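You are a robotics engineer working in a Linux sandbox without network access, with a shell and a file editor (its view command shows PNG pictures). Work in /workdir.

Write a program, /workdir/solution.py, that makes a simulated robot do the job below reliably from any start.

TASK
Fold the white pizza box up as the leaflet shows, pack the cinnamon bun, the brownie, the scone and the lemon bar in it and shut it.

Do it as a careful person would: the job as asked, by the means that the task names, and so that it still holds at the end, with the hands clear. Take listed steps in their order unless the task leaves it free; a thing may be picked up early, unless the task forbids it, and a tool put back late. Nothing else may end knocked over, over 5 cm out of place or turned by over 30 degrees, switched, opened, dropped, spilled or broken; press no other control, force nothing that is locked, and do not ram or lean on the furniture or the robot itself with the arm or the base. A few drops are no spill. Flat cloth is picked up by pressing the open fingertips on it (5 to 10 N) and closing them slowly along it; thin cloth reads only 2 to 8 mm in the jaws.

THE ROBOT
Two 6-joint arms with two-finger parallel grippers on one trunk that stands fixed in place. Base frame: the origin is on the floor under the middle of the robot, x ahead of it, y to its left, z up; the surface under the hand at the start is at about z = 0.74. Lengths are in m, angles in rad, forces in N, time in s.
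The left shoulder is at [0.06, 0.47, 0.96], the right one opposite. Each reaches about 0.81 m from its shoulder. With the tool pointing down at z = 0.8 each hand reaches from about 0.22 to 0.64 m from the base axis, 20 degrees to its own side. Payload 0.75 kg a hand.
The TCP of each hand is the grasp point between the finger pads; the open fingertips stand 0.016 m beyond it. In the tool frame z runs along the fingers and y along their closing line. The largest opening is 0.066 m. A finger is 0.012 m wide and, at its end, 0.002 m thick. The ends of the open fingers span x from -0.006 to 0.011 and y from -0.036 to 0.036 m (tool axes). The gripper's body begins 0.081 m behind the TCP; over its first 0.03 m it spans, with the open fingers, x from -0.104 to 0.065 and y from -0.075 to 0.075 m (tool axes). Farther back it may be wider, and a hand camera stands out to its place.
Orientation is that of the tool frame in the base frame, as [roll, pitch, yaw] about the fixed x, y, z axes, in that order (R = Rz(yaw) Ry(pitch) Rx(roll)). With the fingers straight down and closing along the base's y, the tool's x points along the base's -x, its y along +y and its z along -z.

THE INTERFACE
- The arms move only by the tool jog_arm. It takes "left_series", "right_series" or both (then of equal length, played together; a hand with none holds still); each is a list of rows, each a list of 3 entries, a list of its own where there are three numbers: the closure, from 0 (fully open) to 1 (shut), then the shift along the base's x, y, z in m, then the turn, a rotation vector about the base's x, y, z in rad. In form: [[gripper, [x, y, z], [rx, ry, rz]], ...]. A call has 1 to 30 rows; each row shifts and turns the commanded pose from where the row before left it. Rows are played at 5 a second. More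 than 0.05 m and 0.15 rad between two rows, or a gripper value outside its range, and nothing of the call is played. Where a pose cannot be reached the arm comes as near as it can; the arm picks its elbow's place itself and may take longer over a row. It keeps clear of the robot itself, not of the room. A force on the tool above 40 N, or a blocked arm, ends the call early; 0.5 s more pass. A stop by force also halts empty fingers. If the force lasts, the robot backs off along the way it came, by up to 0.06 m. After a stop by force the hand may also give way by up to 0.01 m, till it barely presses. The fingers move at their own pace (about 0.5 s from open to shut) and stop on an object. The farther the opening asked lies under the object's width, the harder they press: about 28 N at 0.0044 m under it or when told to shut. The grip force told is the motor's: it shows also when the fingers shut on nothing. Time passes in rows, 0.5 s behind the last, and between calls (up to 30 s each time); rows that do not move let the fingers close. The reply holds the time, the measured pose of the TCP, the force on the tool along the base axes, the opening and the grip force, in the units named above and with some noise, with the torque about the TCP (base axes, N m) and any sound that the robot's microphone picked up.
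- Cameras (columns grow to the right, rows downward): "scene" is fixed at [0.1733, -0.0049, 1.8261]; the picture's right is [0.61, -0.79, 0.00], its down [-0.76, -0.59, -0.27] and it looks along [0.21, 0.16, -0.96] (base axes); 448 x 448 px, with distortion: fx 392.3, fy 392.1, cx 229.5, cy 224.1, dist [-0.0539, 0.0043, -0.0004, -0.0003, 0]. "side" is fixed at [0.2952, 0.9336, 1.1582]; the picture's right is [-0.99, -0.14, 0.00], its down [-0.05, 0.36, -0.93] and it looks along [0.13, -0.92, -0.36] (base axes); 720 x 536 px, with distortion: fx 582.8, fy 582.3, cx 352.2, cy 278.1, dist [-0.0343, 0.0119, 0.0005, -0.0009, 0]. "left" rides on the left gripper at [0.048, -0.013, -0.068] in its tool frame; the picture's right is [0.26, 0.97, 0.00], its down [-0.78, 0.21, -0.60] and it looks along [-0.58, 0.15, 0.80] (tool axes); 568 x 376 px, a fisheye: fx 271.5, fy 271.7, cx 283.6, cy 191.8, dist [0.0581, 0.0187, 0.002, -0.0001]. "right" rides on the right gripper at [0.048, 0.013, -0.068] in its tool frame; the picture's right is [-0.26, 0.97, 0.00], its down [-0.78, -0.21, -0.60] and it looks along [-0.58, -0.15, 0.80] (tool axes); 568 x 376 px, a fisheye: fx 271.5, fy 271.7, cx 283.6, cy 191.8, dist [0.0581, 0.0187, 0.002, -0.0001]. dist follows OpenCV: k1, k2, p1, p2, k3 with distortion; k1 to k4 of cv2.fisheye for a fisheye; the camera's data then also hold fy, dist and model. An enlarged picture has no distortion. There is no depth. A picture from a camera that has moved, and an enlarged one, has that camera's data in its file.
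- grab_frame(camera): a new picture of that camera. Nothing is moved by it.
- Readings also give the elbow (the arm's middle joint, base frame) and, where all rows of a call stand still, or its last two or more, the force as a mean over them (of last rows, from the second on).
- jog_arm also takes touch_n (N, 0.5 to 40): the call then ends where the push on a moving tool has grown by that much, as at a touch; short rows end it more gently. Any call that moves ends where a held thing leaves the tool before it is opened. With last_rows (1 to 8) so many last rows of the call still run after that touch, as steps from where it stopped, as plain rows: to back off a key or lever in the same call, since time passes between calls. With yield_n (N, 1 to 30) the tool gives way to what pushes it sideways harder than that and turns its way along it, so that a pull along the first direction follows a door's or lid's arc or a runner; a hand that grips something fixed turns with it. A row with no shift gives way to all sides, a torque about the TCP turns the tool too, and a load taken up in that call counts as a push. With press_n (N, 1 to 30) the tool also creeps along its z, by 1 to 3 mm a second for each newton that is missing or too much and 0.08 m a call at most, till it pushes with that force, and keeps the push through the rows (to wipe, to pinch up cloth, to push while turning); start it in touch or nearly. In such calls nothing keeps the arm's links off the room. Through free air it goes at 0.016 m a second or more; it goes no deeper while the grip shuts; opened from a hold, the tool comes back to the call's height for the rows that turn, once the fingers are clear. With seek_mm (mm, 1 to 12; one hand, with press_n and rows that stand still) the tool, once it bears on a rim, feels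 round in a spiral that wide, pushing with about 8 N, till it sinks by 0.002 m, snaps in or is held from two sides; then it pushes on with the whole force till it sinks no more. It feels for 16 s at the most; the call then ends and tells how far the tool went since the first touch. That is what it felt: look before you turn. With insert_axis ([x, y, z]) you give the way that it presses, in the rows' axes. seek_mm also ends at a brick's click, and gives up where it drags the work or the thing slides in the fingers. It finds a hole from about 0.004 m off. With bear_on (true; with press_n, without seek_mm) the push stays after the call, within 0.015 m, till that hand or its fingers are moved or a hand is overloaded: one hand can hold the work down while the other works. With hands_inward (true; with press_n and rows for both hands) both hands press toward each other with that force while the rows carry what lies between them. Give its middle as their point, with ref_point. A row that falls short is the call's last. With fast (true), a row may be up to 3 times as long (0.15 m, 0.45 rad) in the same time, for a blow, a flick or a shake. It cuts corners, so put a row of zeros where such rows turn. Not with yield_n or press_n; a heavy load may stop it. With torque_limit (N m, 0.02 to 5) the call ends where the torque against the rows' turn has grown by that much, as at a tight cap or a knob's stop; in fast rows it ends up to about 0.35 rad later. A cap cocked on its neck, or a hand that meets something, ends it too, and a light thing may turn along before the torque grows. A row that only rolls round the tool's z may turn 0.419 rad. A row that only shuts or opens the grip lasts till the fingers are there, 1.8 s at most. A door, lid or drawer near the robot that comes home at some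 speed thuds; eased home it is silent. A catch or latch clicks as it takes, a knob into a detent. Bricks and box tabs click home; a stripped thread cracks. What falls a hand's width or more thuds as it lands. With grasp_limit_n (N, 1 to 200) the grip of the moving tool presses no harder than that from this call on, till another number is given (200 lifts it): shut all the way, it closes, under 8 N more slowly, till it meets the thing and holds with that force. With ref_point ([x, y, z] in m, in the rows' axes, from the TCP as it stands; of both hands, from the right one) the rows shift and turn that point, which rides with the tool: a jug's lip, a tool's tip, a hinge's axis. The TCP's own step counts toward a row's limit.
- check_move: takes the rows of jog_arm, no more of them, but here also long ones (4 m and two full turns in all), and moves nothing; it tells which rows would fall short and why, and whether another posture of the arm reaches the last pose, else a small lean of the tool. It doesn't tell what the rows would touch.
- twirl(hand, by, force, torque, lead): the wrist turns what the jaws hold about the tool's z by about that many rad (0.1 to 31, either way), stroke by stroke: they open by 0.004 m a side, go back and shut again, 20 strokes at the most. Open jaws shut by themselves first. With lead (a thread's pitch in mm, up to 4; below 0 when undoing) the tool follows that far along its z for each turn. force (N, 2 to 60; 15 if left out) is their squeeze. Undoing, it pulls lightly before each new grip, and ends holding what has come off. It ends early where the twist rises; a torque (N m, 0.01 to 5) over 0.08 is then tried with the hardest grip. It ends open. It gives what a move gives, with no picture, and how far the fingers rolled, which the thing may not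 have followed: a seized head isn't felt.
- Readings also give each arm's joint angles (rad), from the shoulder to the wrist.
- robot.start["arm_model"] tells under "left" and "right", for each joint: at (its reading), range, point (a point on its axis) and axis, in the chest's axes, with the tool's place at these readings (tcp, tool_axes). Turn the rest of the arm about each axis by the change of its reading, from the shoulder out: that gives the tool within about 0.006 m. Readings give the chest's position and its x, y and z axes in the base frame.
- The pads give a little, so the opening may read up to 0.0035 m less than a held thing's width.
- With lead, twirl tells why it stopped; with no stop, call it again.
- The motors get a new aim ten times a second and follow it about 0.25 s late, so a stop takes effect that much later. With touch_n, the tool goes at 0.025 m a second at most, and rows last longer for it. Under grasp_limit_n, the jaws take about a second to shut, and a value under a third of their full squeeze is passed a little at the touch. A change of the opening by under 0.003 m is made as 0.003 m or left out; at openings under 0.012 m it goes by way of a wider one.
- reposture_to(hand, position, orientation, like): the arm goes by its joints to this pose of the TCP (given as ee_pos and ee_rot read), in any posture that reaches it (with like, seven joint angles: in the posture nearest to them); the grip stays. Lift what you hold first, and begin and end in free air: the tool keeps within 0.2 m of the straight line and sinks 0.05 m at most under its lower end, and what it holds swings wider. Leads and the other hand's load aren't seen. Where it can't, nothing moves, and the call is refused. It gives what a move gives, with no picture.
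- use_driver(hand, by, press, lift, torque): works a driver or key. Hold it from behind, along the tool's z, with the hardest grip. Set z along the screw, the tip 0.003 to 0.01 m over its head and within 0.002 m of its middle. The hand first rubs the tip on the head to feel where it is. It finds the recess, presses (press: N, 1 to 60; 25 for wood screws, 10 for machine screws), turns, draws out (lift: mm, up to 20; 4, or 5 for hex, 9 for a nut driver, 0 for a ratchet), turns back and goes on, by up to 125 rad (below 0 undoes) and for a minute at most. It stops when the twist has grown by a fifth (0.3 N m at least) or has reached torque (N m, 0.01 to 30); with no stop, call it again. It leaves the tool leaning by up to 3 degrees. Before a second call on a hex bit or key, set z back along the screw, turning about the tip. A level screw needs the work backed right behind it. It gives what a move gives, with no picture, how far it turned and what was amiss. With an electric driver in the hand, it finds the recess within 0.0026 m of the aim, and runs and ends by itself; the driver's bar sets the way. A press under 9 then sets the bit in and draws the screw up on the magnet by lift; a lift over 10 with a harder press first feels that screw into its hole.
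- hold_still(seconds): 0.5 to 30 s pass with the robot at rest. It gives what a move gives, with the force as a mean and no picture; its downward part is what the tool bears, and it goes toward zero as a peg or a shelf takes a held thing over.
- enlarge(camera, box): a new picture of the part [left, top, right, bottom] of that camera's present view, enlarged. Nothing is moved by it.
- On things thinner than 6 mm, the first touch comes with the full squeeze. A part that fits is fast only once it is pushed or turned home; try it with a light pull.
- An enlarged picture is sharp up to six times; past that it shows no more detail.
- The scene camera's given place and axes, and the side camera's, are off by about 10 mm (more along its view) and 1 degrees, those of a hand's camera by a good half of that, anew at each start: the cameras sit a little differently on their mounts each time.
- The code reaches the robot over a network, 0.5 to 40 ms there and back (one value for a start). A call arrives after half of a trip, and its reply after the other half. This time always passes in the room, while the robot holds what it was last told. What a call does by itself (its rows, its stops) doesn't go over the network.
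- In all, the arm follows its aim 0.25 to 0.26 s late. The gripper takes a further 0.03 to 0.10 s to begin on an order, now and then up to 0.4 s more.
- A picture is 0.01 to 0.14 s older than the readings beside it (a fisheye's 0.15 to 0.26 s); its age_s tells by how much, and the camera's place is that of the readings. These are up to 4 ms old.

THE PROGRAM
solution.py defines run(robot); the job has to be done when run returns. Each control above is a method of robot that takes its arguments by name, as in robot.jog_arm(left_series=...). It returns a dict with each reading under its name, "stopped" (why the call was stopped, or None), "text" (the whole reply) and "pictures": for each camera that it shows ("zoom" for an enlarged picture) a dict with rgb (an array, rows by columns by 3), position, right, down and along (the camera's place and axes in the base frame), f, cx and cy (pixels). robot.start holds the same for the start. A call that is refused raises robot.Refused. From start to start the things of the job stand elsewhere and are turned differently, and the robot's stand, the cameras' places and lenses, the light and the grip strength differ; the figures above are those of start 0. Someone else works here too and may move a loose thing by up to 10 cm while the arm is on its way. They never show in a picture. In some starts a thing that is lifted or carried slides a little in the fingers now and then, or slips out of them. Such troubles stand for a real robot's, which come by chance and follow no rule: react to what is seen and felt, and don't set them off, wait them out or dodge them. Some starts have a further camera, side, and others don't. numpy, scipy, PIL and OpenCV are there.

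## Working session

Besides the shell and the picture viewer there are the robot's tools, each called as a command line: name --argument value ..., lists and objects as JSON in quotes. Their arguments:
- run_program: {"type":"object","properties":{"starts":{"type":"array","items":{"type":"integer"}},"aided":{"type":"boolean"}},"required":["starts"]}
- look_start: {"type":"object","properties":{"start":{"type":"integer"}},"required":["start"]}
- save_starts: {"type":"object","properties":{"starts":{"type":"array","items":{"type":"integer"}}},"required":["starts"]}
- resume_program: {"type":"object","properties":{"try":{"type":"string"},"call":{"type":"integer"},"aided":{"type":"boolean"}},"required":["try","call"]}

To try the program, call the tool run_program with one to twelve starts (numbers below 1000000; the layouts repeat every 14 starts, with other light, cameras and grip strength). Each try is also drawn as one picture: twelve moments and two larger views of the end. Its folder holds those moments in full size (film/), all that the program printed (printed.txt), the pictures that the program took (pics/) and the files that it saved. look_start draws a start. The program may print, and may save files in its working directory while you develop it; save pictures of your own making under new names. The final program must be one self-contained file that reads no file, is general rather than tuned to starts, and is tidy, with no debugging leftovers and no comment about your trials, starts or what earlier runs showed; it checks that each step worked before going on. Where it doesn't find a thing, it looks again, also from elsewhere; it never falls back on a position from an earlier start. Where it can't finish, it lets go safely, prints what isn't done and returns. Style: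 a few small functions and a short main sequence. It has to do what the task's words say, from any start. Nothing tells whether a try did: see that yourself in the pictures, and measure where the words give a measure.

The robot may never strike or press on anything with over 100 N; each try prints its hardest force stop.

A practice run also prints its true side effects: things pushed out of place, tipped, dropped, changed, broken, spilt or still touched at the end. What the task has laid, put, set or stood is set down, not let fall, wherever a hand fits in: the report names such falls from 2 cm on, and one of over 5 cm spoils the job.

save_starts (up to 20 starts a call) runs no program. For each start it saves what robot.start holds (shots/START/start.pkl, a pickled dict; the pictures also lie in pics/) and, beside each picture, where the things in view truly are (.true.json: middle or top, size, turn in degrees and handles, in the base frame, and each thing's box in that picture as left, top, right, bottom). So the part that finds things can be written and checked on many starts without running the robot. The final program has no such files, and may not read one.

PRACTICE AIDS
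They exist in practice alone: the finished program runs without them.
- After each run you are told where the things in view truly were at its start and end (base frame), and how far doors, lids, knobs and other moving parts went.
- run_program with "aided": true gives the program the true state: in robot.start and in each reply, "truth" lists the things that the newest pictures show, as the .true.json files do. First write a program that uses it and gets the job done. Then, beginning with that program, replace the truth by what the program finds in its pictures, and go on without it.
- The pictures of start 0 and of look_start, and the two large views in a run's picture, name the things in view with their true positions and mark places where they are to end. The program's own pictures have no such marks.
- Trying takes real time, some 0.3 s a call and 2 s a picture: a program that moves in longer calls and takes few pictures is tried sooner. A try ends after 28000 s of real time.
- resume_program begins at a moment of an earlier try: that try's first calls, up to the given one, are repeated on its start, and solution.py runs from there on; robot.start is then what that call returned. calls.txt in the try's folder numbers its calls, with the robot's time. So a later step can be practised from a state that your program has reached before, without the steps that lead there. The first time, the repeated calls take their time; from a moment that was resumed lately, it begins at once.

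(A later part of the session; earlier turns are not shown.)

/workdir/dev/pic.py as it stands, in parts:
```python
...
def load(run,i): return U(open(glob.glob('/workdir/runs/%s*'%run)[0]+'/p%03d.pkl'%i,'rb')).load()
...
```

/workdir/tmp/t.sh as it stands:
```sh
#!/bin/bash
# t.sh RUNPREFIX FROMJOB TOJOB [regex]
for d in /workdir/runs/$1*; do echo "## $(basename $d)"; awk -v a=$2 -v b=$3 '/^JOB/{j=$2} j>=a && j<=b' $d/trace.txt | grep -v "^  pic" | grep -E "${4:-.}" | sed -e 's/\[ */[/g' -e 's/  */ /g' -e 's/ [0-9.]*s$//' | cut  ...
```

run_program --starts '[38,66,54,64,65,80]' --aided true

```text
start 38: the program ran to its end; ended at 1258 s after 712 calls; force stops 1, the hardest at 40 N; side effects: none; picture: runs/070_start38/film.png
truly, at the start (base frame, m): white pizza box middle [0.37, -0.252, 0.741], turned 115.0 degrees; cinnamon bun middle [0.512, -0.048, 0.762], turned -34.0 degrees; white pizza box inside top [0.368, -0.252, 0.743], turned 115.0 degrees; brownie middle [0.44, 0.003, 0.761], turned -28.0 degrees; scone middle [0.49, 0.08, 0.763], turned -14.0 degrees; lemon bar middle [0.563, 0.03, 0.76], turned 51.0 degrees; white pizza box front wall middle [0.467, -0.206, 0.741], turned to -0.0 degrees (shut 90.0, open 0.0); white pizza box wall top middle [0.493, -0.194, 0.741], turned to -0.0 degrees (shut 90.0, open 0.0); white pizza box right side middle [0.326, -0.159, 0.741], turned to -0.0 degrees (shut 90.0, open 0.0); white pizza box right front ear middle [0.424, -0.114, 0.741], turned to -0.0 degrees (shut 90.0, open 0.0); white pizza box inner wall middle [0.519, -0.182, 0.741], turned to 0.0 degrees (shut 90.0, open 0.0); white pizza box left side middle [0.413, -0.344, 0.741], turned to -0.0 degrees (shut 90.0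, open 0.0); white pizza box left front ear middle [0.51, -0.299, 0.741], turned to -0.0 degrees (shut 90.0, open 0.0); white pizza box back wall middle [0.272, -0.297, 0.741], turned to -0.0 degrees (shut 90.0, open 0.0); white pizza box right back ear middle [0.23, -0.204, 0.741], turned to 0.0 degrees (shut 90.0, open 0.0); bun board middle [0.501, 0.016, 0.745], turned 146.0 degrees
truly, at the end (base frame, m): white pizza box middle [0.381, -0.15, 0.741], turned -178.0 degrees; cinnamon bun middle [0.354, -0.195, 0.755], turned -111.0 degrees; white pizza box inside top [0.381, -0.152, 0.743], turned -178.0 degrees; brownie middle [0.347, -0.122, 0.754], turned 2.0 degrees; scone middle [0.412, -0.118, 0.757], turned -70.0 degrees; lemon bar middle [0.419, -0.179, 0.753], turned 94.0 degrees; white pizza box right back ear middle [0.336, -0.23, 0.767], turned to 89.5 degrees (shut 90.0, open 0.0); box leaflet middle [0.541, -0.496, 0.873], turned -137.0 degrees; white pizza box back wall middle [0.384, -0.233, 0.767], turned to 87.7 degrees (shut 90.0, open 0.0); white pizza box left back ear middle [0.432, -0.227, 0.767], turned to 89.5 degrees (shut 90.0, open 0.0); white pizza box right lid wing middle [0.31, -0.158, 0.769], turned to 92.2 degrees (shut 90.0, open 0.0); white pizza box right side middle [0.305, -0.153, 0.767], turned to 90.3 degrees (shut 90.0, open 0.0); white pizza box lid middle [0.381, -0.157, 0.789], turned to 94.7 degrees (shut 90.0, open 0.0)
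truly, parts that move: white pizza box front wall turns from 90 (shut) to 0 (open) degrees: -0 at the start, -0.1 to 91 on the way, 89.5 at the end; white pizza box wall top turns from 90 (shut) to 0 (open) degrees: -0 at the start, -0.9 to 95.5 on the way, 81 at the end; white pizza box right side turns from 90 (shut) to 0 (open) degrees: -0 at the start, -0 to 157.7 on the way, 90.3 at the end; white pizza box right front ear turns from 90 (shut) to 0 (open) degrees: -0 at the start, -68 to 155.2 on the way, 89.6 at the end; white pizza box inner wall turns from 90 (shut) to 0 (open) degrees: 0 at the start, -0.6 to 110.8 on the way, 98.1 at the end; white pizza box left side turns from 90 (shut) to 0 (open) degrees: -0 at the start, -0 to 150.4 on the way, 89.7 at the end; white pizza box left front ear turns from 90 (shut) to 0 (open) degrees: -0 at the start, -42.1 to 156.7 on the way, 89.6 at the end; white pizza box back wall turns from 90 (shut) to 0 (open) degrees: -0 at the start, -2 to 90.5 on the way, 87.7 at the end
Could not slide the blank into reach yet.
Could not fold the near front ear: stopped in row 5 (right hand): the force on the tool passed its limit at 40 N (the readings are from after the stop); the commanded pose is now the measured one.
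The box is folded, packed and shut.

start 66: the program ran to its end; ended at 1122 s after 609 calls; force stops 0; side effects: cinnamon bun broken; bun board was pushed out of place; picture: runs/070_start66/film.png
truly, at the start (base frame, m): white pizza box middle [0.37, -0.252, 0.741], turned 115.0 degrees; cinnamon bun middle [0.512, -0.048, 0.762], turned -34.0 degrees; white pizza box inside top [0.368, -0.252, 0.743], turned 115.0 degrees; brownie middle [0.44, 0.003, 0.761], turned -28.0 degrees; scone middle [0.49, 0.08, 0.763], turned -14.0 degrees; lemon bar middle [0.563, 0.03, 0.76], turned 51.0 degrees; white pizza box back wall middle [0.272, -0.297, 0.741], turned to -0.0 degrees (shut 90.0, open 0.0); white pizza box right side middle [0.326, -0.159, 0.741], turned to -0.0 degrees (shut 90.0, open 0.0); white pizza box right back ear middle [0.23, -0.204, 0.741], turned to 0.0 degrees (shut 90.0, open 0.0); bun board middle [0.501, 0.016, 0.745], turned 146.0 degrees; white pizza box left side middle [0.413, -0.344, 0.741], turned to -0.0 degrees (shut 90.0, open 0.0); white pizza box left back ear middle [0.316, -0.389, 0.741], turned to 0.0 degrees (shut 90.0, open 0.0); white pizza box front wall middle [0.467, -0.206, 0.741], turned to -0.0 degrees (shut 90.0, open 0.0); white pizza box right front ear middle [0.424, -0.114, 0.741], turned to -0.0 degrees (shut 90.0, open 0.0); white pizza box lid middle [0.18, -0.34, 0.741], turned to 0.0 degrees (shut 90.0, open 0.0); white pizza box wall top middle [0.493, -0.194, 0.741], turned to -0.0 degrees (shut 90.0, open 0.0)
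truly, at the end (base frame, m): white pizza box middle [0.37, -0.012, 0.741], turned -176.0 degrees; cinnamon bun middle [0.612, 0.111, 0.761], turned -50.0 degrees; white pizza box inside top [0.37, -0.013, 0.743], turned -176.0 degrees; brownie middle [0.506, 0.148, 0.761], turned 9.0 degrees; scone middle [0.547, 0.185, 0.763], turned -22.0 degrees; lemon bar middle [0.655, 0.149, 0.76], turned 54.0 degrees; white pizza box lid flap middle [0.385, -0.24, 0.9], turned to 56.0 degrees (shut 90.0, open 0.0); white pizza box right lid wing middle [0.309, -0.182, 0.842], turned to 90.3 degrees (shut 90.0, open 0.0); box leaflet middle [0.533, -0.489, 0.873], turned -137.0 degrees; white pizza box lid middle [0.381, -0.188, 0.826], turned to 5.9 degrees (shut 90.0, open 0.0); white pizza box left lid wing middle [0.451, -0.172, 0.842], turned to 94.5 degrees (shut 90.0, open 0.0)
truly, parts that move: white pizza box back wall turns from 90 (shut) to 0 (open) degrees: -0 at the start, -2.1 to 40.4 on the way, 37.9 at the end; white pizza box right side turns from 90 (shut) to 0 (open) degrees: -0 at the start, -0 to 156.4 on the way, 91.3 at the end; white pizza box right back ear turns from 90 (shut) to 0 (open) degrees: 0 at the start, -63.8 to 155.1 on the way, 90.4 at the end; white pizza box left side turns from 90 (shut) to 0 (open) degrees: -0 at the start, -0 to 155.3 on the way, 90 at the end; white pizza box left back ear turns from 90 (shut) to 0 (open) degrees: 0 at the start, -59.3 to 154.5 on the way, 90 at the end; white pizza box front wall turns from 90 (shut) to 0 (open) degrees: -0 at the start, -0.1 to 90.8 on the way, 89.5 at the end; white pizza box right front ear turns from 90 (shut) to 0 (open) degrees: -0 at the start, -63.9 to 154.5 on the way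, 89.6 at the end; white pizza box lid turns from 90 (shut) to 0 (open) degrees: 0 at the start, -2.3 to 19.7 on the way, 5.9 at the end
Could not pack the cinnamon bun: the cinnamon bun is not to be seen.
Could not pack the cinnamon bun: the cinnamon bun is not in the fingers.
Could not pack the cinnamon bun: the cinnamon bun is not in the fingers.
Could not pack the cinnamon bun: the cinnamon bun is not under the hand.
Not done: pack the cinnamon bun; pack the lemon bar; pack the brownie; pack the scone; shut the lid; put the board back

start 54: the program ran to its end; ended at 977 s after 501 calls; force stops 0; side effects: none; picture: runs/070_start54/film.png
truly, at the start (base frame, m): white pizza box middle [0.332, -0.161, 0.741], turned 153.0 degrees; cinnamon bun middle [0.471, 0.129, 0.762], turned -150.0 degrees; white pizza box inside top [0.331, -0.163, 0.743], turned 153.0 degrees; brownie middle [0.549, 0.171, 0.761], turned -144.0 degrees; scone middle [0.596, 0.092, 0.763], turned -130.0 degrees; lemon bar middle [0.518, 0.049, 0.76], turned -65.0 degrees; white pizza box front wall middle [0.38, -0.065, 0.741], turned to -0.0 degrees (shut 90.0, open 0.0); white pizza box right side middle [0.241, -0.115, 0.741], turned to -0.0 degrees (shut 90.0, open 0.0); white pizza box wall top middle [0.393, -0.04, 0.741], turned to -0.0 degrees (shut 90.0, open 0.0); white pizza box right front ear middle [0.289, -0.019, 0.741], turned to -0.0 degrees (shut 90.0, open 0.0); white pizza box left side middle [0.423, -0.207, 0.741], turned to -0.0 degrees (shut 90.0, open 0.0); white pizza box inner wall middle [0.406, -0.014, 0.741], turned to 0.0 degrees (shut 90.0, open 0.0); white pizza box left front ear middle [0.471, -0.112, 0.741], turned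 to -0.0 degrees (shut 90.0, open 0.0); white pizza box back wall middle [0.283, -0.257, 0.741], turned to -0.0 degrees (shut 90.0, open 0.0); white pizza box right back ear middle [0.192, -0.21, 0.741], turned to 0.0 degrees (shut 90.0, open 0.0); white pizza box left back ear middle [0.374, -0.302, 0.741], turned to 0.0 degrees (shut 90.0, open 0.0)
truly, at the end (base frame, m): white pizza box middle [0.373, -0.038, 0.741], turned -180.0 degrees; cinnamon bun middle [0.346, -0.079, 0.755], turned 164.0 degrees; white pizza box inside top [0.373, -0.039, 0.743], turned -180.0 degrees; brownie middle [0.34, -0.016, 0.754], turned -178.0 degrees; scone middle [0.402, -0.013, 0.757], turned 175.0 degrees; lemon bar middle [0.406, -0.077, 0.753], turned -89.0 degrees; white pizza box right back ear middle [0.325, -0.116, 0.767], turned to 89.5 degrees (shut 90.0, open 0.0)
truly, parts that move: white pizza box front wall turns from 90 (shut) to 0 (open) degrees: -0 at the start, -0 to 91.7 on the way, 89.6 at the end; white pizza box right side turns from 90 (shut) to 0 (open) degrees: -0 at the start, -0 to 154.7 on the way, 89.6 at the end; white pizza box wall top turns from 90 (shut) to 0 (open) degrees: -0 at the start, -0.1 to 96 on the way, 82.8 at the end; white pizza box right front ear turns from 90 (shut) to 0 (open) degrees: -0 at the start, -58.4 to 155.5 on the way, 89.6 at the end; white pizza box left side turns from 90 (shut) to 0 (open) degrees: -0 at the start, -0 to 158 on the way, 89.6 at the end; white pizza box inner wall turns from 90 (shut) to 0 (open) degrees: 0 at the start, 0 to 111.2 on the way, 97.6 at the end; white pizza box left front ear turns from 90 (shut) to 0 (open) degrees: -0 at the start, -68.4 to 157.1 on the way, 89.6 at the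 end; white pizza box back wall turns from 90 (shut) to 0 (open) degrees: -0 at the start, -2.2 to 90.5 on the way, 87.7 at the end
  return _methods._mean(a, axis=axis, dtype=dtype,
  ret = ret.dtype.type(ret / rcount)
The box is folded, packed and shut.

start 64: the program ran to its end; ended at 1067 s after 569 calls; force stops 0; side effects: none; picture: runs/070_start64/film.png
truly, at the start (base frame, m): white pizza box middle [0.35, -0.124, 0.741], turned 142.0 degrees; cinnamon bun middle [0.597, 0.025, 0.762], turned -32.0 degrees; white pizza box inside top [0.349, -0.125, 0.743], turned 142.0 degrees; brownie middle [0.522, 0.074, 0.761], turned -26.0 degrees; scone middle [0.57, 0.152, 0.763], turned -12.0 degrees; lemon bar middle [0.645, 0.104, 0.76], turned 53.0 degrees; white pizza box back wall middle [0.283, -0.208, 0.741], turned to -0.0 degrees (shut 90.0, open 0.0); white pizza box right side middle [0.27, -0.06, 0.741], turned to -0.0 degrees (shut 90.0, open 0.0); white pizza box left side middle [0.43, -0.187, 0.741], turned to -0.0 degrees (shut 90.0, open 0.0); white pizza box right back ear middle [0.204, -0.144, 0.741], turned to 0.0 degrees (shut 90.0, open 0.0); white pizza box left back ear middle [0.363, -0.271, 0.741], turned to 0.0 degrees (shut 90.0, open 0.0); white pizza box front wall middle [0.417, -0.04, 0.741], turned to -0.0 degrees (shut 90.0, open 0.0); white pizza box lid middle [0.22, -0.287, 0.741], turned to 0.0 degrees (shut 90.0, open 0.0); white pizza box wall top middle [0.435, -0.017, 0.741], turned to -0.0 degrees (shut 90.0, open 0.0); white pizza box right front ear middle [0.337, 0.024, 0.741], turned to -0.0 degrees (shut 90.0, open 0.0); white pizza box left front ear middle [0.497, -0.103, 0.741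], turned to -0.0 degrees (shut 90.0, open 0.0)
truly, at the end (base frame, m): white pizza box middle [0.389, -0.019, 0.741], turned -179.0 degrees; cinnamon bun middle [0.365, -0.06, 0.755], turned -94.0 degrees; white pizza box inside top [0.389, -0.021, 0.743], turned -179.0 degrees; brownie middle [0.355, 0.003, 0.754], turned -88.0 degrees; scone middle [0.415, 0.009, 0.757], turned -82.0 degrees; lemon bar middle [0.422, -0.057, 0.753], turned 92.0 degrees; box leaflet middle [0.627, -0.459, 0.873], turned -148.0 degrees
truly, parts that move: white pizza box back wall turns from 90 (shut) to 0 (open) degrees: -0 at the start, -1.8 to 90.5 on the way, 87.7 at the end; white pizza box right side turns from 90 (shut) to 0 (open) degrees: -0 at the start, -0 to 153.8 on the way, 89.6 at the end; white pizza box left side turns from 90 (shut) to 0 (open) degrees: -0 at the start, -0 to 147.7 on the way, 89.6 at the end; white pizza box right back ear turns from 90 (shut) to 0 (open) degrees: 0 at the start, -55.2 to 154.5 on the way, 89.5 at the end; white pizza box left back ear turns from 90 (shut) to 0 (open) degrees: 0 at the start, -31.4 to 154.9 on the way, 89.7 at the end; white pizza box front wall turns from 90 (shut) to 0 (open) degrees: -0 at the start, -0 to 91.7 on the way, 89.6 at the end; white pizza box lid turns from 90 (shut) to 0 (open) degrees: 0 at the start, -3.2 to 94.3 on the way, 94.3 at the end; white pizza box wall top turns from 90 (shut) to 0 (open) degrees: -0 at the start, -0.1 to 97.6 on the way, 82.3 at the end
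The box is folded, packed and shut.

start 65: the program ran to its end; ended at 1049 s after 534 calls; force stops 0; side effects: none; picture: runs/070_start65/film.png
truly, at the start (base frame, m): white pizza box middle [0.325, -0.183, 0.741], turned 167.0 degrees; cinnamon bun middle [0.576, 0.044, 0.762], turned -36.0 degrees; white pizza box inside top [0.325, -0.185, 0.743], turned 167.0 degrees; brownie middle [0.506, 0.098, 0.761], turned -30.0 degrees; scone middle [0.559, 0.173, 0.763], turned -16.0 degrees; lemon bar middle [0.631, 0.12, 0.76], turned 49.0 degrees; white pizza box left side middle [0.425, -0.206, 0.741], turned to -0.0 degrees (shut 90.0, open 0.0); white pizza box back wall middle [0.301, -0.288, 0.741], turned to -0.0 degrees (shut 90.0, open 0.0); white pizza box left back ear middle [0.4, -0.31, 0.741], turned to 0.0 degrees (shut 90.0, open 0.0); white pizza box inner wall middle [0.363, -0.023, 0.741], turned to 0.0 degrees (shut 90.0, open 0.0); white pizza box front wall middle [0.35, -0.079, 0.741], turned to -0.0 degrees (shut 90.0, open 0.0); white pizza box right side middle [0.226, -0.16, 0.741], turned to -0.0 degrees (shut 90.0, open 0.0); white pizza box wall top middle [0.356, -0.05, 0.741], turned to -0.0 degrees (shut 90.0, open 0.0); white pizza box left front ear middle [0.449, -0.101, 0.741], turned to -0.0 degrees (shut 90.0, open 0.0); white pizza box right back ear middle [0.202, -0.264, 0.741], turned to 0.0 degrees (shut 90.0, open 0.0); white pizza box right front ear middle [0.25, -0.055, 0.741], turned to -0.0 degrees (shut 90.0, open 0.0)
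truly, at the end (base frame, m): white pizza box middle [0.387, -0.021, 0.741], turned 179.0 degrees; cinnamon bun middle [0.363, -0.067, 0.755], turned -90.0 degrees; white pizza box inside top [0.387, -0.023, 0.743], turned 179.0 degrees; brownie middle [0.355, 0.001, 0.754], turned -90.0 degrees; scone middle [0.415, 0.004, 0.757], turned -80.0 degrees; lemon bar middle [0.421, -0.056, 0.753], turned 90.0 degrees; box leaflet middle [0.603, -0.432, 0.873], turned -123.0 degrees
truly, parts that move: white pizza box left side turns from 90 (shut) to 0 (open) degrees: -0 at the start, -0 to 154 on the way, 89.6 at the end; white pizza box back wall turns from 90 (shut) to 0 (open) degrees: -0 at the start, -1.9 to 90.5 on the way, 87.7 at the end; white pizza box left back ear turns from 90 (shut) to 0 (open) degrees: 0 at the start, -54.3 to 155.5 on the way, 89.6 at the end; white pizza box inner wall turns from 90 (shut) to 0 (open) degrees: 0 at the start, 0 to 110.1 on the way, 95.5 at the end; white pizza box front wall turns from 90 (shut) to 0 (open) degrees: -0 at the start, -0.1 to 90.8 on the way, 89.5 at the end; white pizza box right side turns from 90 (shut) to 0 (open) degrees: -0 at the start, -0 to 153.4 on the way, 89.7 at the end; white pizza box wall top turns from 90 (shut) to 0 (open) degrees: -0 at the start, -0.1 to 97.4 on the way, 84.9 at the end; white pizza box left front ear turns from 90 (shut) to 0 (open) degrees: -0 at the start, -54.3 to 154.9 on the way, 89.6 at the end
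The box is folded, packed and shut.

start 80: the program ran to its end; ended at 1278 s after 708 calls; force stops 0; side effects: none; picture: runs/070_start80/film.png
truly, at the start (base frame, m): white pizza box middle [0.37, -0.252, 0.741], turned 115.0 degrees; cinnamon bun middle [0.512, -0.048, 0.762], turned -34.0 degrees; white pizza box inside top [0.368, -0.252, 0.743], turned 115.0 degrees; brownie middle [0.44, 0.003, 0.761], turned -28.0 degrees; scone middle [0.49, 0.08, 0.763], turned -14.0 degrees; lemon bar middle [0.563, 0.03, 0.76], turned 51.0 degrees; bun board middle [0.501, 0.016, 0.745], turned 146.0 degrees; white pizza box right front ear middle [0.424, -0.114, 0.741], turned to -0.0 degrees (shut 90.0, open 0.0); white pizza box right side middle [0.326, -0.159, 0.741], turned to -0.0 degrees (shut 90.0, open 0.0); white pizza box right back ear middle [0.23, -0.204, 0.741], turned to 0.0 degrees (shut 90.0, open 0.0); white pizza box back wall middle [0.272, -0.297, 0.741], turned to -0.0 degrees (shut 90.0, open 0.0); white pizza box front wall middle [0.467, -0.206, 0.741], turned to -0.0 degrees (shut 90.0, open 0.0); white pizza box wall top middle [0.493, -0.194, 0.741], turned to -0.0 degrees (shut 90.0, open 0.0); white pizza box right lid wing middle [0.138, -0.259, 0.741], turned to 0.0 degrees (shut 90.0, open 0.0); white pizza box left side middle [0.413, -0.344, 0.741], turned to -0.0 degrees (shut 90.0, open 0.0); white pizza box inner wall middle [0.519, -0.182, 0.741], turned to 0.0 degrees (shut 90.0, open 0.0)
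truly, at the end (base frame, m): white pizza box middle [0.364, -0.139, 0.741], turned 176.0 degrees; cinnamon bun middle [0.334, -0.171, 0.755], turned -114.0 degrees; white pizza box inside top [0.364, -0.141, 0.743], turned 176.0 degrees; brownie middle [0.332, -0.105, 0.754], turned -3.0 degrees; scone middle [0.394, -0.112, 0.757], turned -71.0 degrees; lemon bar middle [0.396, -0.17, 0.753], turned 85.0 degrees; box leaflet middle [0.531, -0.487, 0.873], turned -137.0 degrees; white pizza box right back ear middle [0.311, -0.214, 0.767], turned to 89.5 degrees (shut 90.0, open 0.0); white pizza box back wall middle [0.358, -0.222, 0.767], turned to 87.7 degrees (shut 90.0, open 0.0); white pizza box left back ear middle [0.406, -0.221, 0.767], turned to 89.5 degrees (shut 90.0, open 0.0); white pizza box lid middle [0.364, -0.147, 0.79], turned to 94.2 degrees (shut 90.0, open 0.0); white pizza box right lid wing middle [0.292, -0.139, 0.77], turned to 90.3 degrees (shut 90.0, open 0.0); white pizza box right side middle [0.288, -0.134, 0.767], turned to 89.6 degrees (shut 90.0, open 0.0)
truly, parts that move: white pizza box right front ear turns from 90 (shut) to 0 (open) degrees: -0 at the start, -59.4 to 155.5 on the way, 89.6 at the end; white pizza box right side turns from 90 (shut) to 0 (open) degrees: -0 at the start, -0 to 155 on the way, 89.6 at the end; white pizza box right back ear turns from 90 (shut) to 0 (open) degrees: 0 at the start, -59.3 to 155.2 on the way, 89.5 at the end; white pizza box back wall turns from 90 (shut) to 0 (open) degrees: -0 at the start, -2.1 to 90.5 on the way, 87.7 at the end; white pizza box front wall turns from 90 (shut) to 0 (open) degrees: -0 at the start, -0.1 to 90.8 on the way, 89.6 at the end; white pizza box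 wall top turns from 90 (shut) to 0 (open) degrees: -0 at the start, -0.3 to 97.7 on the way, 83.7 at the end; white pizza box right lid wing turns from 90 (shut) to 0 (open) degrees: 0 at the start, 0 to 153.1 on the way, 90.3 at the end; white pizza box left side turns from 90 (shut) to 0 (open) degrees: -0 at the start, -0 to 158.1 on the way, 90 at the end
Could not raise the front wall: stopped in row 7 (right hand): the held thing left the tool; the commanded pose is now the measured one.
Could not raise the front wall: stopped in row 8 (right hand): the held thing left the tool; the commanded pose is now the measured one.
The box is folded, packed and shut.
```

```bash
cd /workdir && tmp/t.sh 070_start66 19 23 | cut -c1-170 | head -90
```

```text
## 070_start66
JOB 19 pack the cinnamon bun call 507
 L105 [393.4 -59.1 -13.8] moved [0.2 0.1 -0. ] mis 0.06 err [2.4 -0.1 -0.8] back=42/40
c509 942s drag_to:1244 | l e[1 1 -1] F[-5 6 3] o8.4
c510 943s drag_to:1246 | l e[1 2 0] F[-2 1 -13] o8.4
 L106 [374.4 -12.3 4.1] moved [0.4 -0.3 0.1] mis 0.03 err [2.4 -1.3 0.1]
c512 946s leave_at:1254 | l e[1 -2 1] F[0 -1 4] o30.0
c513 951s leave_at:1255 | l e[-2 -1 0] F[-2 1 -2] o30.0
c514 952s reposture:585 | l e[-1 0 -1] F[0 -1 -1] o30.0
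 L107 [373.9 -10.3 4.1] moved [-0.5 2. 0. ] mis 0.02 err [1.9 -0.3 0.1] back=40/?
 food cinnamon bun 0.76 [616.5 88.1 750. ] 0 err [1.5 2.1] yaw -52.0 tilt 0
 food cinnamon bun 0.74 [617.5 88.1 750. ] 0 err [2.5 2.1] yaw -52.0 tilt 0
c517 956s pack:1439 | l e[-2 -2 7] F[10 -8 0] o65.9
c518 958s pack:1440 | l e[-1 -3 4] F[-1 1 -2] o65.9
c519 959s pack:1441 | l e[-2 -3 4] F[-1 1 -2] o65.9 | r e[-1 0 -2] F[0 0 -1] o0.0
 food cinnamon bun 0.55 [621.5 91.1 750. ] 0 err [6.5 5.1] yaw -52.0 tilt 0
c521 960s pack:1446 | l e[2 -2 12] F[10 -7 -9] o65.9
c522 977s pack:1447 | l e[5 -4 12] F[-2 1 -8] o48.1
c523 980s pack:1451 | l e[-1 -2 -1] F[1 0 2] o0.0
 L110 [365.5 -11.4 6.8] moved [-8.3 -1.1 2.7] mis 0.12 err [-6.5 -1.4 2.8]
c525 982s pack:1453 | l e[1 1 0] F[-4 8 2] o0.0
c526 983s pack:1454 | l e[0 0 1] F[-1 1 -2] o0.0
c527 984s pack:1455 | l e[1 0 1] F[0 -2 -2] o0.0
c528 986s pack:1461 | l e[1 1 -1] F[0 -1 3] o60.7
c529 990s pack:1462 | l e[0 0 2] F[-1 1 -2] o60.7
c530 991s reposture:585 | l e[-1 0 0] F[0 -1 -3] o60.7
 L111 [360.9 -10.2 5.5] moved [-4.7 1.2 -1.3] mis 0.01 err [2.9 -0.2 -0.5]
 food cinnamon bun -0.00 [305.4 -65.7 750. ] 0 err [-310.6 -153.7] yaw -51.0 tilt 0
 !! Failed('the cinnamon bun is not to be seen')
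c533 993s withdraw:1544 | r e[1 -1 -1] F[2 0 4] o14.1
c534 994s withdraw:1545 | r e[1 -1 -1] F[1 0 4] o14.1
c535 995s withdraw:1546 | r e[-2 0 2] F[-2 -1 -3] o14.1
c536 996s reposture:585 | r e[0 0 -2] F[1 -1 0] o14.1
c537 997s withdraw:1544 | l e[2 -1 -2] F[2 -2 3] o65.7
c538 998s withdraw:1545 | l e[2 -1 -1] F[2 -1 5] o65.7
c539 999s withdraw:1546 | l e[-1 -1 2] F[-2 2 -3] o65.7
c540 1000s reposture:585 | l e[-1 -1 0] F[0 1 -2] o65.7
 L113 [360.8 -10.3 5.5] moved [-0.1 -0.1 -0. ] mis 0.02 err [2.8 -0.3 -0.5]
 L114 [360.7 -9.5 5.4] moved [-0. 0.8 -0. ] mis 0.01 err [2.7 0.5 -0.6] back=39/?
c543 1008s hold_front:1224 | l e[2 -1 0] F[3 -7 -1] o35.7
 L115 [360.7 -9.3 5.5] moved [-0. 0.2 0.1] mis 0.03 err [2.7 0.7 -0.5]
c545 1010s hold_front:1226 | l e[0 2 -1] F[0 -1 -1] o35.7
c546 1011s hold_front:1227 | l e[0 3 -3] F[1 -3 -3] o8.4
c547 1013s drag_to:1244 | l e[-1 -1 0] F[4 -7 -1] o8.4
c548 1014s drag_to:1246 | l e[-1 2 -3] F[-1 3 -11] o8.4
 L116 [372.1 -12. 3.7] moved [-1.9 0. -0.3] mis 0.03 err [2.1 0. -0.3]
c550 1017s leave_at:1254 | l e[2 -1 1] F[0 0 3] o30.0
c551 1022s leave_at:1255 | l e[0 -2 -1] F[-2 1 -3] o30.0
c552 1023s reposture:585 | l e[-1 -1 -1] F[0 1 0] o30.0
 L117 [372.1 -12. 3.7] moved [-0. 0. 0.] mis 0.02 err [2.1 0. -0.3] back=39/?
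 food cinnamon bun 0.75 [618. 89.6 750. ] 0 err [2. 1.6] yaw -51.0 tilt 0
 food cinnamon bun 0.73 [618. 90.6 750. ] 0 err [2. 2.6] yaw -51.0 tilt 0
c555 1028s pack:1439 | l e[-2 -3 4] F[10 -7 0] o65.9
c556 1029s pack:1440 | l e[-3 -2 -3] F[9 -7 -1] o65.9
c557 1030s pack:1441 | l e[-4 -1 -5] F[10 -7 -2] o65.9 | r e[-1 0 -1] F[1 -1 0] o14.1
 food cinnamon bun 0.51 [625. 93.6 750. ] 0 err [9. 5.6] yaw -51.0 tilt 0
c559 1031s pack:1446 | l e[5 -2 12] F[1 0 -8] o65.9
c560 1040s pack:1447 | l e[4 -5 11] F[-3 2 -8] o33.4
 !! Failed('the cinnamon bun is not in the fingers')
c561 1041s withdraw:1544 | r e[2 1 -4] F[1 1 4] o27.9
c562 1042s withdraw:1545 | r e[2 1 -3] F[2 1 2] o27.9
c563 1043s withdraw:1546 | r e[-1 0 2] F[-3 0 -2] o27.9
c564 1044s reposture:585 | r e[-1 0 -1] F[0 -1 -1] o27.9
c565 1051s withdraw:1544 | l e[0 0 0] F[-10 8 3] o46.4
c566 1052s withdraw:1545 | l e[1 -1 1] F[0 0 2] o46.4
c567 1056s withdraw:1546 | l e[0 1 2] F[-2 1 -3] o46.4
c568 1056s reposture:585 | l e[-1 0 -1] F[0 2 -1] o46.4
 L120 [371.7 -11.7 3.8] moved [-0.4 0.3 0.1] mis 0.02 err [1.7 0.3 -0.2]
 L121 [371.9 -11.4 3.7] moved [0.1 0.3 -0.1] mis 0.02 err [1.9 0.6 -0.3] back=38/?
 food cinnamon bun 0.73 [618. 100.1 750. ] 0 err [4. 2.1] yaw -51.0 tilt 0
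 food cinnamon bun 0.70 [618. 100.1 750. ] 0 err [4. 2.1] yaw -51.0 tilt 0
c572 1062s pack:1439 | l e[0 -4 4] F[9 -6 -1] o65.9
c573 1063s pack:1440 | l e[-1 -3 2] F[0 1 -1] o65.9
c574 1064s pack:1441 | l e[-2 -3 -2] F[4 -4 -1] o65.9 | r e[-1 -1 -2] F[0 -1 -1] o27.9
 food cinnamon bun 0.46 [627. 102.1 750. ] 0 err [13. 4.1] yaw -51.0 tilt 0
c576 1065s pack:1446 | l e[3 -4 12] F[2 -2 -7] o65.9
c577 1081s pack:1447 | l e[2 -5 11] F[4 -3 -7] o0.0
 !! Failed('the cinnamon bun is not in the fingers')
c578 1082s withdraw:1544 | r e[2 -1 -3] F[2 1 3] o42.0
c579 1083s withdraw:1545 | r e[2 -1 -2] F[2 1 3] o42.0
c580 1084s withdraw:1546 | r e[-1 0 0] F[-2 -1 -2] o42.0
c581 1085s reposture:585 | r e[-1 0 -2] F[0 -2 0] o42.0
c582 1088s withdraw:1544 | l e[0 -2 -1] F[-10 6 2] o14.1
c583 1089s withdraw:1545 | l e[0 -2 0] F[-1 0 3] o14.1
c584 1092s withdraw:1546 | l e[0 -1 1] F[-2 1 -2] o14.1
c585 1093s reposture:585 | l e[-1 -1 0] F[0 2 -2] o14.1
 L124 [372.1 -11.7 3.7] moved [0.2 -0.3 0. ] mis 0.02 err [2.1 0.3 -0.3]
 L125 [371.7 -11.3 3.8] moved [-0.3 0.4 0. ] mis 0.02 err [1.7 0.7 -0.2] back=38/?
 food cinnamon bun 0.68 [615. 113.6 750. ] 0 err [3. 2.6] yaw -50.0 tilt 0
 food cinnamon bun 0.65 [614. 112.6 750. ] 0 err [2. 1.6] yaw -50.0 tilt 0
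```

View /workdir/runs/070_start66/film.png

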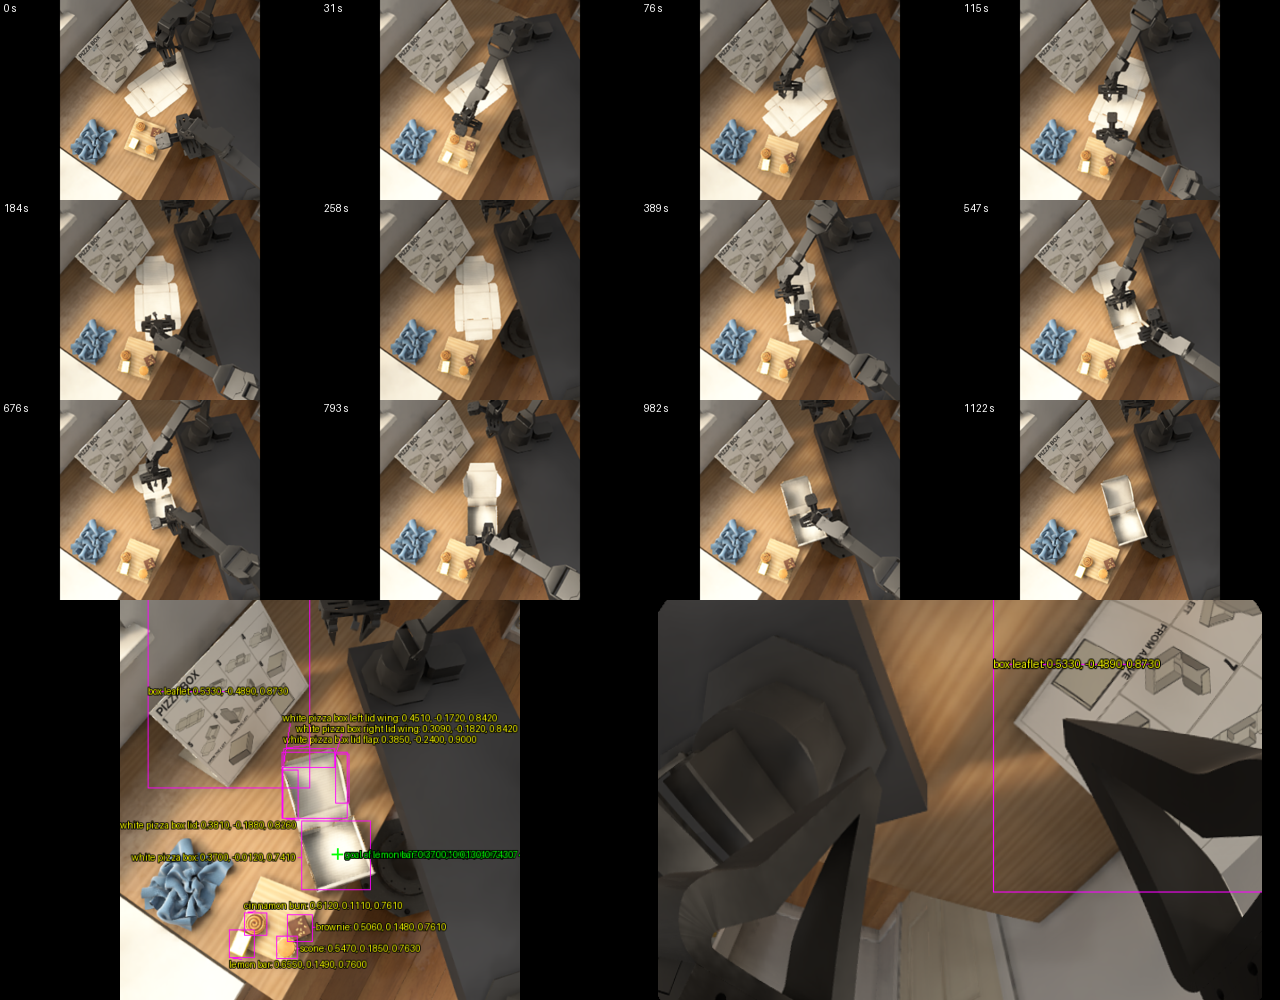

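```bash
cd /workdir && awk '/^JOB 19/{f=1} f' runs/070_start66/trace.txt | grep "pic" | head -30; cat dev/pic.py
```

```text
  pic 105 call 508 scene look:715
  pic 106 call 511 scene look:715
  pic 107 call 515 scene look:715
  pic 108 call 516 scene locate:1399
  pic 109 call 520 left pack:1441
  pic 110 call 524 scene look:715
  pic 111 call 531 scene look:715
  pic 112 call 532 scene locate:1399
  pic 113 call 541 scene look:715
  pic 114 call 542 scene look:715
  pic 115 call 544 scene look:715
  pic 116 call 549 scene look:715
  pic 117 call 553 scene look:715
  pic 118 call 554 scene locate:1399
  pic 119 call 558 left pack:1441
  pic 120 call 569 scene look:715
  pic 121 call 570 scene look:715
  pic 122 call 571 scene locate:1399
  pic 123 call 575 left pack:1441
  pic 124 call 586 scene look:715
  pic 125 call 587 scene look:715
  pic 126 call 588 scene locate:1399
  pic 127 call 592 left pack:1441
  pic 128 call 601 scene look:715
"""pic.py RUN:idx ... -> tmp/m.png raw pictures (zoomed) with overlay plans below"""
import sys,pickle,glob,cv2,numpy as np
sys.path.append('/workdir/dev'); import final as S
class U(pickle.Unpickler):
    def persistent_load(s,n): return getattr(S,n)
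def load(run,i): return U(open(glob.glob('/workdir/runs/%s*'%run)[0]+'/p%03d.pkl'%i,'rb')).load()
if __name__=='__main__':
    ims=[]
    for a in sys.argv[2:]:
        run,i=a.split(':'); d=load(run,int(i)); W=int(sys.argv[1])
        z=glob.glob('/workdir/runs/%s*/z%03d.png'%(run,int(i)))
        im=cv2.imread(z[0]) if z else np.ascontiguousarray(np.asarray(d['p']['rgb'])[...,::-1])
        im=cv2.resize(im,(W,W),interpolation=cv2.INTER_CUBIC); cv2.putText(im,a,(5,18),0,0.55,(0,255,255),1); ims.append(im)
    n=max(1,1300//W); ims+=[ims[0]*0]*(-len(ims)%n if len(ims)>n else 0)
    cv2.imwrite('/workdir/tmp/m.png',np.vstack([np.hstack(ims[k:k+n]) for k in range(0,len(ims),n)]))
```

```bash
cd /workdir && cat > tmp/hv.py <<'EOF'
import sys; sys.path.append('/workdir/dev')
import numpy as np, cv2, pic
ims=[]
for a in sys.argv[1:]:
    run,i=a.split(':'); d=pic.load(run,int(i)); im=np.ascontiguousarray(np.asarray(d['p']['rgb'])[...,::-1]); im=cv2.resize(im,(568,376)) if im.shape[1]!=568 else im
    cv2.putText(im,a,(5,18),0,0.55,(0,255,255),1); ims.append(im)
ims+=[ims[0]*0]*(len(ims)%2)
cv2.imwrite('/workdir/tmp/m.png',np.vstack([np.hstack(ims[k:k+2]) for k in range(0,len(ims),2)]))
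EOF
python3 tmp/hv.py 070_start66:109 070_start66:119 070_start66:123 070_start66:108; grep -h -A3 "fit_arms" runs/070_start66/trace.txt | cut -c1-200; for s in 38 80 64 65 54; do tmp/t.sh 070_start$s 19 22 'pack:14(46|47)|food.*|##' | grep -v "^ food .* 0.[0-9]* \[3\| food .* \[4[0-4]" | cut -c1-120; done
```

```text
  fit_arms 0.65 17 gauge [-3.4  0.6  0.5]
    left [-21.6   7.7  -4.   68.9  -3.6 -49.2   2.   -1.7   1.    0.3  -0.7  -0.8   0.5   1.6  -3.5  11.9   9.   -1.3]
    right [ -8.7  -1.1   4.1  17.4 -16.7 -22.8  -1.4   1.6   0.1   1.9  -0.2  -0.3  -2.4  -3.6  -2.4  -2.5   7.2  -0.1]
JOB 3 place the blank call 189 259s
## 070_start38
 food cinnamon bun 0.60 [610.6 97.6 750. ] 0 err [0.6 -1.4] yaw -57.0 tilt 0
 food cinnamon bun -0.00 [316.8 -50.9 750. ] 0 err [-293.2 -149.9] yaw -57.0 tilt 0
 food cinnamon bun 0.65 [610.5 103.4 750. ] 0 err [0.5 4.4] yaw -57.0 tilt 0
 food cinnamon bun 0.64 [609.5 103.4 750. ] 0 err [-0.5 4.4] yaw -57.0 tilt 0
 food cinnamon bun 0.56 [611.5 102.4 750. ] 0 err [1.5 3.4] yaw -57.0 tilt 0
c581 1040s pack:1446 | l e[1 -3 6] F[3 -1 -6] o66.0
c582 1044s pack:1447 | l e[2 -1 4] F[4 -3 -5] o44.0
 food lemon bar 0.79 [612.1 157.6 750. ] 60 err [3.1 -0.4] yaw 59.0 tilt 0
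 food lemon bar 0.78 [612.1 157.6 750. ] 60 err [3.1 -0.4] yaw 59.0 tilt 0
 food lemon bar 0.54 [612.1 158.6 750. ] 60 err [3.1 0.6] yaw 59.0 tilt 0
c598 1066s pack:1446 | l e[-1 1 3] F[-2 3 -1] o66.0
c599 1070s pack:1447 | l e[-2 1 -2] F[-1 2 -3] o55.2
 food brownie 0.78 [499.6 162.1 750. ] 15 err [0.6 -0.9] yaw 19.0 tilt 0
 food brownie 0.72 [499.6 162.1 750. ] 15 err [0.6 -0.9] yaw 19.0 tilt 0
 food brownie 0.70 [500.6 166.1 750. ] 20 err [1.6 3.1] yaw 19.0 tilt 0
c615 1093s pack:1446 | l e[0 -1 5] F[1 1 -6] o65.8
c616 1097s pack:1447 | l e[-3 2 -1] F[3 -2 -4] o40.6
 food scone 0.80 [535.6 204.1 750. ] 0 err [0.6 -0.9] yaw -16.0 tilt 0
 food scone 0.78 [536.6 204.1 750. ] 0 err [1.6 -0.9] yaw -16.0 tilt 0
 food scone 0.66 [531.6 206.1 750. ] 0 err [-3.4 1.1] yaw -16.0 tilt 0
c632 1119s pack:1446 | l e[-1 2 -1] F[-2 0 -1] o66.0
c633 1123s pack:1447 | l e[-2 2 -4] F[0 0 -3] o41.0
## 070_start80
 food cinnamon bun 0.61 [605.6 106. 750. ] 0 err [3.6 -3. ] yaw -54.0 tilt 0
 food cinnamon bun -0.00 [311.3 -52. 750. ] 0 err [-290.7 -161. ] yaw -54.0 tilt 0
 food cinnamon bun 0.64 [604.4 107. 750. ] 0 err [2.4 -2. ] yaw -54.0 tilt 0
 food cinnamon bun 0.62 [605.4 107. 750. ] 0 err [3.4 -2. ] yaw -54.0 tilt 0
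 food cinnamon bun 0.49 [609.4 107. 750. ] 0 err [7.4 -2. ] yaw -54.0 tilt 0
c543 994s pack:1446 | l e[-1 -2 3] F[2 -1 -3] o65.7
c544 998s pack:1447 | l e[2 -1 3] F[0 -1 -3] o47.2
 food lemon bar 0.83 [608.6 170.5 750. ] 65 err [2.6 4.5] yaw 65.0 tilt 0
 food lemon bar 0.83 [608.6 170.5 750. ] 65 err [2.6 4.5] yaw 65.0 tilt 0
 food lemon bar 0.66 [608.6 168.5 750. ] 65 err [2.6 2.5] yaw 65.0 tilt 0
c571 1042s pack:1446 | l e[1 1 2] F[-1 1 -2] o65.7
c572 1046s pack:1447 | l e[-1 1 -3] F[-2 0 -1] o54.6
 food brownie 0.80 [490.1 158.5 750. ] 20 err [3.1 0.5] yaw 21.0 tilt 0
 food brownie 0.78 [490.1 157.5 750. ] 20 err [3.1 -0.5] yaw 21.0 tilt 0
 food brownie 0.70 [488.1 162.5 750. ] 20 err [1.1 4.5] yaw 21.0 tilt 0
c599 1091s pack:1446 | l e[-2 -3 2] F[0 1 -4] o65.9
c600 1095s pack:1447 | l e[-4 0 -2] F[1 -1 -3] o41.6
 food scone 0.97 [524.6 203.5 750. ] 0 err [2.6 1.5] yaw -8.0 tilt 0
 food scone 0.97 [523.6 203.5 750. ] 0 err [1.6 1.5] yaw -8.0 tilt 0
 food scone 0.97 [523.6 203.5 750. ] 0 err [1.6 1.5] yaw -8.0 tilt 0
c627 1138s pack:1446 | l e[0 0 0] F[-1 1 -1] o65.9
c628 1143s pack:1447 | l e[-1 0 -3] F[-3 0 -1] o42.8
## 070_start64
 food cinnamon bun 0.86 [582.6 48.5 750. ] 0 err [-2.4 1.5] yaw -43.0 tilt 0
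 food cinnamon bun 0.83 [583.6 47.5 750. ] 0 err [-1.4 0.5] yaw -43.0 tilt 0
 food cinnamon bun 0.68 [584.6 48.5 750. ] 0 err [-0.4 1.5] yaw -43.0 tilt 0
c468 895s pack:1446 | l e[-1 -1 2] F[-2 3 -2] o66.1
c469 899s pack:1447 | l e[-1 2 -1] F[7 -6 -2] o46.8
 food lemon bar 0.89 [647.1 116. 750. ] 40 err [0.1 0. ] yaw 42.0 tilt 0
 food lemon bar 0.88 [647.1 116. 750. ] 40 err [0.1 0. ] yaw 42.0 tilt 0
 food lemon bar 0.51 [648.1 113. 750. ] 40 err [1.1 -3. ] yaw 42.0 tilt 0
c485 922s pack:1446 | l e[2 0 3] F[9 -4 -3] o65.8
c486 925s pack:1447 | l e[3 0 4] F[8 -4 -2] o53.8
 food brownie 0.93 [521.1 110. 750. ] 50 err [0.1 0. ] yaw -37.0 tilt 0
 food brownie 0.88 [521.1 110. 750. ] 55 err [0.1 0. ] yaw -37.0 tilt 0
 food brownie 0.67 [519.1 112. 750. ] 50 err [-1.9 2. ] yaw -37.0 tilt 0
c502 949s pack:1446 | l e[-2 -1 1] F[-1 2 -2] o65.8
c503 953s pack:1447 | l e[-4 1 -2] F[5 -3 -3] o43.1
 food scone 0.93 [582.6 177.5 750. ] 0 err [-1.4 0.5] yaw -23.0 tilt 0
 food scone 0.93 [582.6 178.5 750. ] 0 err [-1.4 1.5] yaw -23.0 tilt 0
 food scone 0.82 [581.6 179.5 750. ] 0 err [-2.4 2.5] yaw -23.0 tilt 0
c519 974s pack:1446 | l e[0 0 0] F[0 0 -2] o65.8
c520 978s pack:1447 | l e[-1 -1 -4] F[-3 2 -2] o42.0
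## 070_start65
 food cinnamon bun 0.83 [572.9 53.1 750. ] 0 err [-3.1 2.1] yaw -39.0 tilt 0
 food cinnamon bun 0.81 [572.9 52.1 750. ] 0 err [-3.1 1.1] yaw -39.0 tilt 0
 food cinnamon bun 0.71 [573.9 51.1 750. ] 0 err [-2.1 0.1] yaw -39.0 tilt 0
c422 846s pack:1446 | l e[-4 -2 -1] F[-1 0 -2] o65.8
c423 850s pack:1447 | l e[-5 0 -5] F[2 -2 -3] o45.1
 food lemon bar 0.90 [631.4 125.1 750. ] 45 err [-2.6 1.1] yaw 46.0 tilt 0
 food lemon bar 0.89 [631.4 125.1 750. ] 45 err [-2.6 1.1] yaw 46.0 tilt 0
 food lemon bar 0.65 [633.4 122.1 750. ] 45 err [-0.6 -1.9] yaw 46.0 tilt 0
c439 872s pack:1446 | l e[-2 -2 1] F[-1 2 -2] o66.1
c440 875s pack:1447 | l e[-4 -2 -4] F[-2 1 -2] o55.2
 food brownie 0.93 [505.4 110.1 750. ] 55 err [-2.6 1.1] yaw -33.0 tilt 0
 food brownie 0.88 [505.4 110.1 750. ] 55 err [-2.6 1.1] yaw -33.0 tilt 0
 food brownie 0.63 [516.4 105.1 750. ] 55 err [8.4 -3.9] yaw -33.0 tilt 0
c456 899s pack:1446 | l e[-1 1 -2] F[1 -1 -2] o66.1
c457 904s pack:1447 | l e[0 2 -3] F[1 1 -5] o42.0
 food scone 0.96 [562.4 182.1 750. ] 0 err [-2.6 1.1] yaw -19.0 tilt 0
 food scone 0.95 [562.4 182.1 750. ] 0 err [-2.6 1.1] yaw -19.0 tilt 0
 food scone 0.90 [563.4 181.1 750. ] 0 err [-1.6 0.1] yaw -19.0 tilt 0
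c484 946s pack:1446 | l e[-2 -1 0] F[0 1 -2] o66.1
c485 949s pack:1447 | l e[-2 1 -2] F[0 0 -2] o43.4
## 070_start54
 food cinnamon bun 0.92 [472. 128.9 750. ] 0 err [0. -0.1] yaw -149.0 tilt 0
 food cinnamon bun 0.91 [472. 128.9 750. ] 0 err [0. -0.1] yaw -149.0 tilt 0
 food cinnamon bun 0.72 [476. 126.9 750. ] 0 err [4. -2.1] yaw -149.0 tilt 0
c411 816s pack:1446 | l e[1 1 1] F[-1 1 -1] o65.8
c412 821s pack:1447 | l e[-1 2 -1] F[0 -1 -2] o47.6
 food lemon bar 0.78 [520. 49.4 750. ] 115 err [0. 0.4] yaw -65.0 tilt 0
 food lemon bar 0.79 [520. 49.4 750. ] 115 err [0. 0.4] yaw -65.0 tilt 0
 food lemon bar 0.69 [521. 47.4 750. ] 115 err [1. -1.6] yaw -65.0 tilt 0
c428 854s pack:1446 | l e[-3 -2 0] F[1 0 -2] o57.1
c429 857s pack:1447 | l e[-5 0 -4] F[3 -2 -2] o36.8
 food brownie 0.89 [548.5 172.4 750. ] 35 err [-0.5 0.4] yaw -143.0 tilt 0
 food brownie 0.84 [548.5 172.4 750. ] 35 err [-0.5 0.4] yaw -143.0 tilt 0
 food brownie 0.79 [547.5 174.4 750. ] 35 err [-1.5 2.4] yaw -143.0 tilt 0
c445 878s pack:1446 | l e[1 3 1] F[0 1 -2] o65.8
c446 882s pack:1447 | l e[-1 2 -2] F[3 -1 -3] o41.8
 food scone 0.97 [596.5 94.4 750. ] 0 err [-0.5 1.4] yaw -130.0 tilt 0
 food scone 0.96 [596.5 93.4 750. ] 0 err [-0.5 0.4] yaw -130.0 tilt 0
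 food scone 0.93 [596.5 94.4 750. ] 0 err [-0.5 1.4] yaw -130.0 tilt 0
c462 904s pack:1446 | l e[-1 -1 2] F[-2 1 -2] o65.8
c463 908s pack:1447 | l e[-2 2 -3] F[2 -2 -1] o41.2
```

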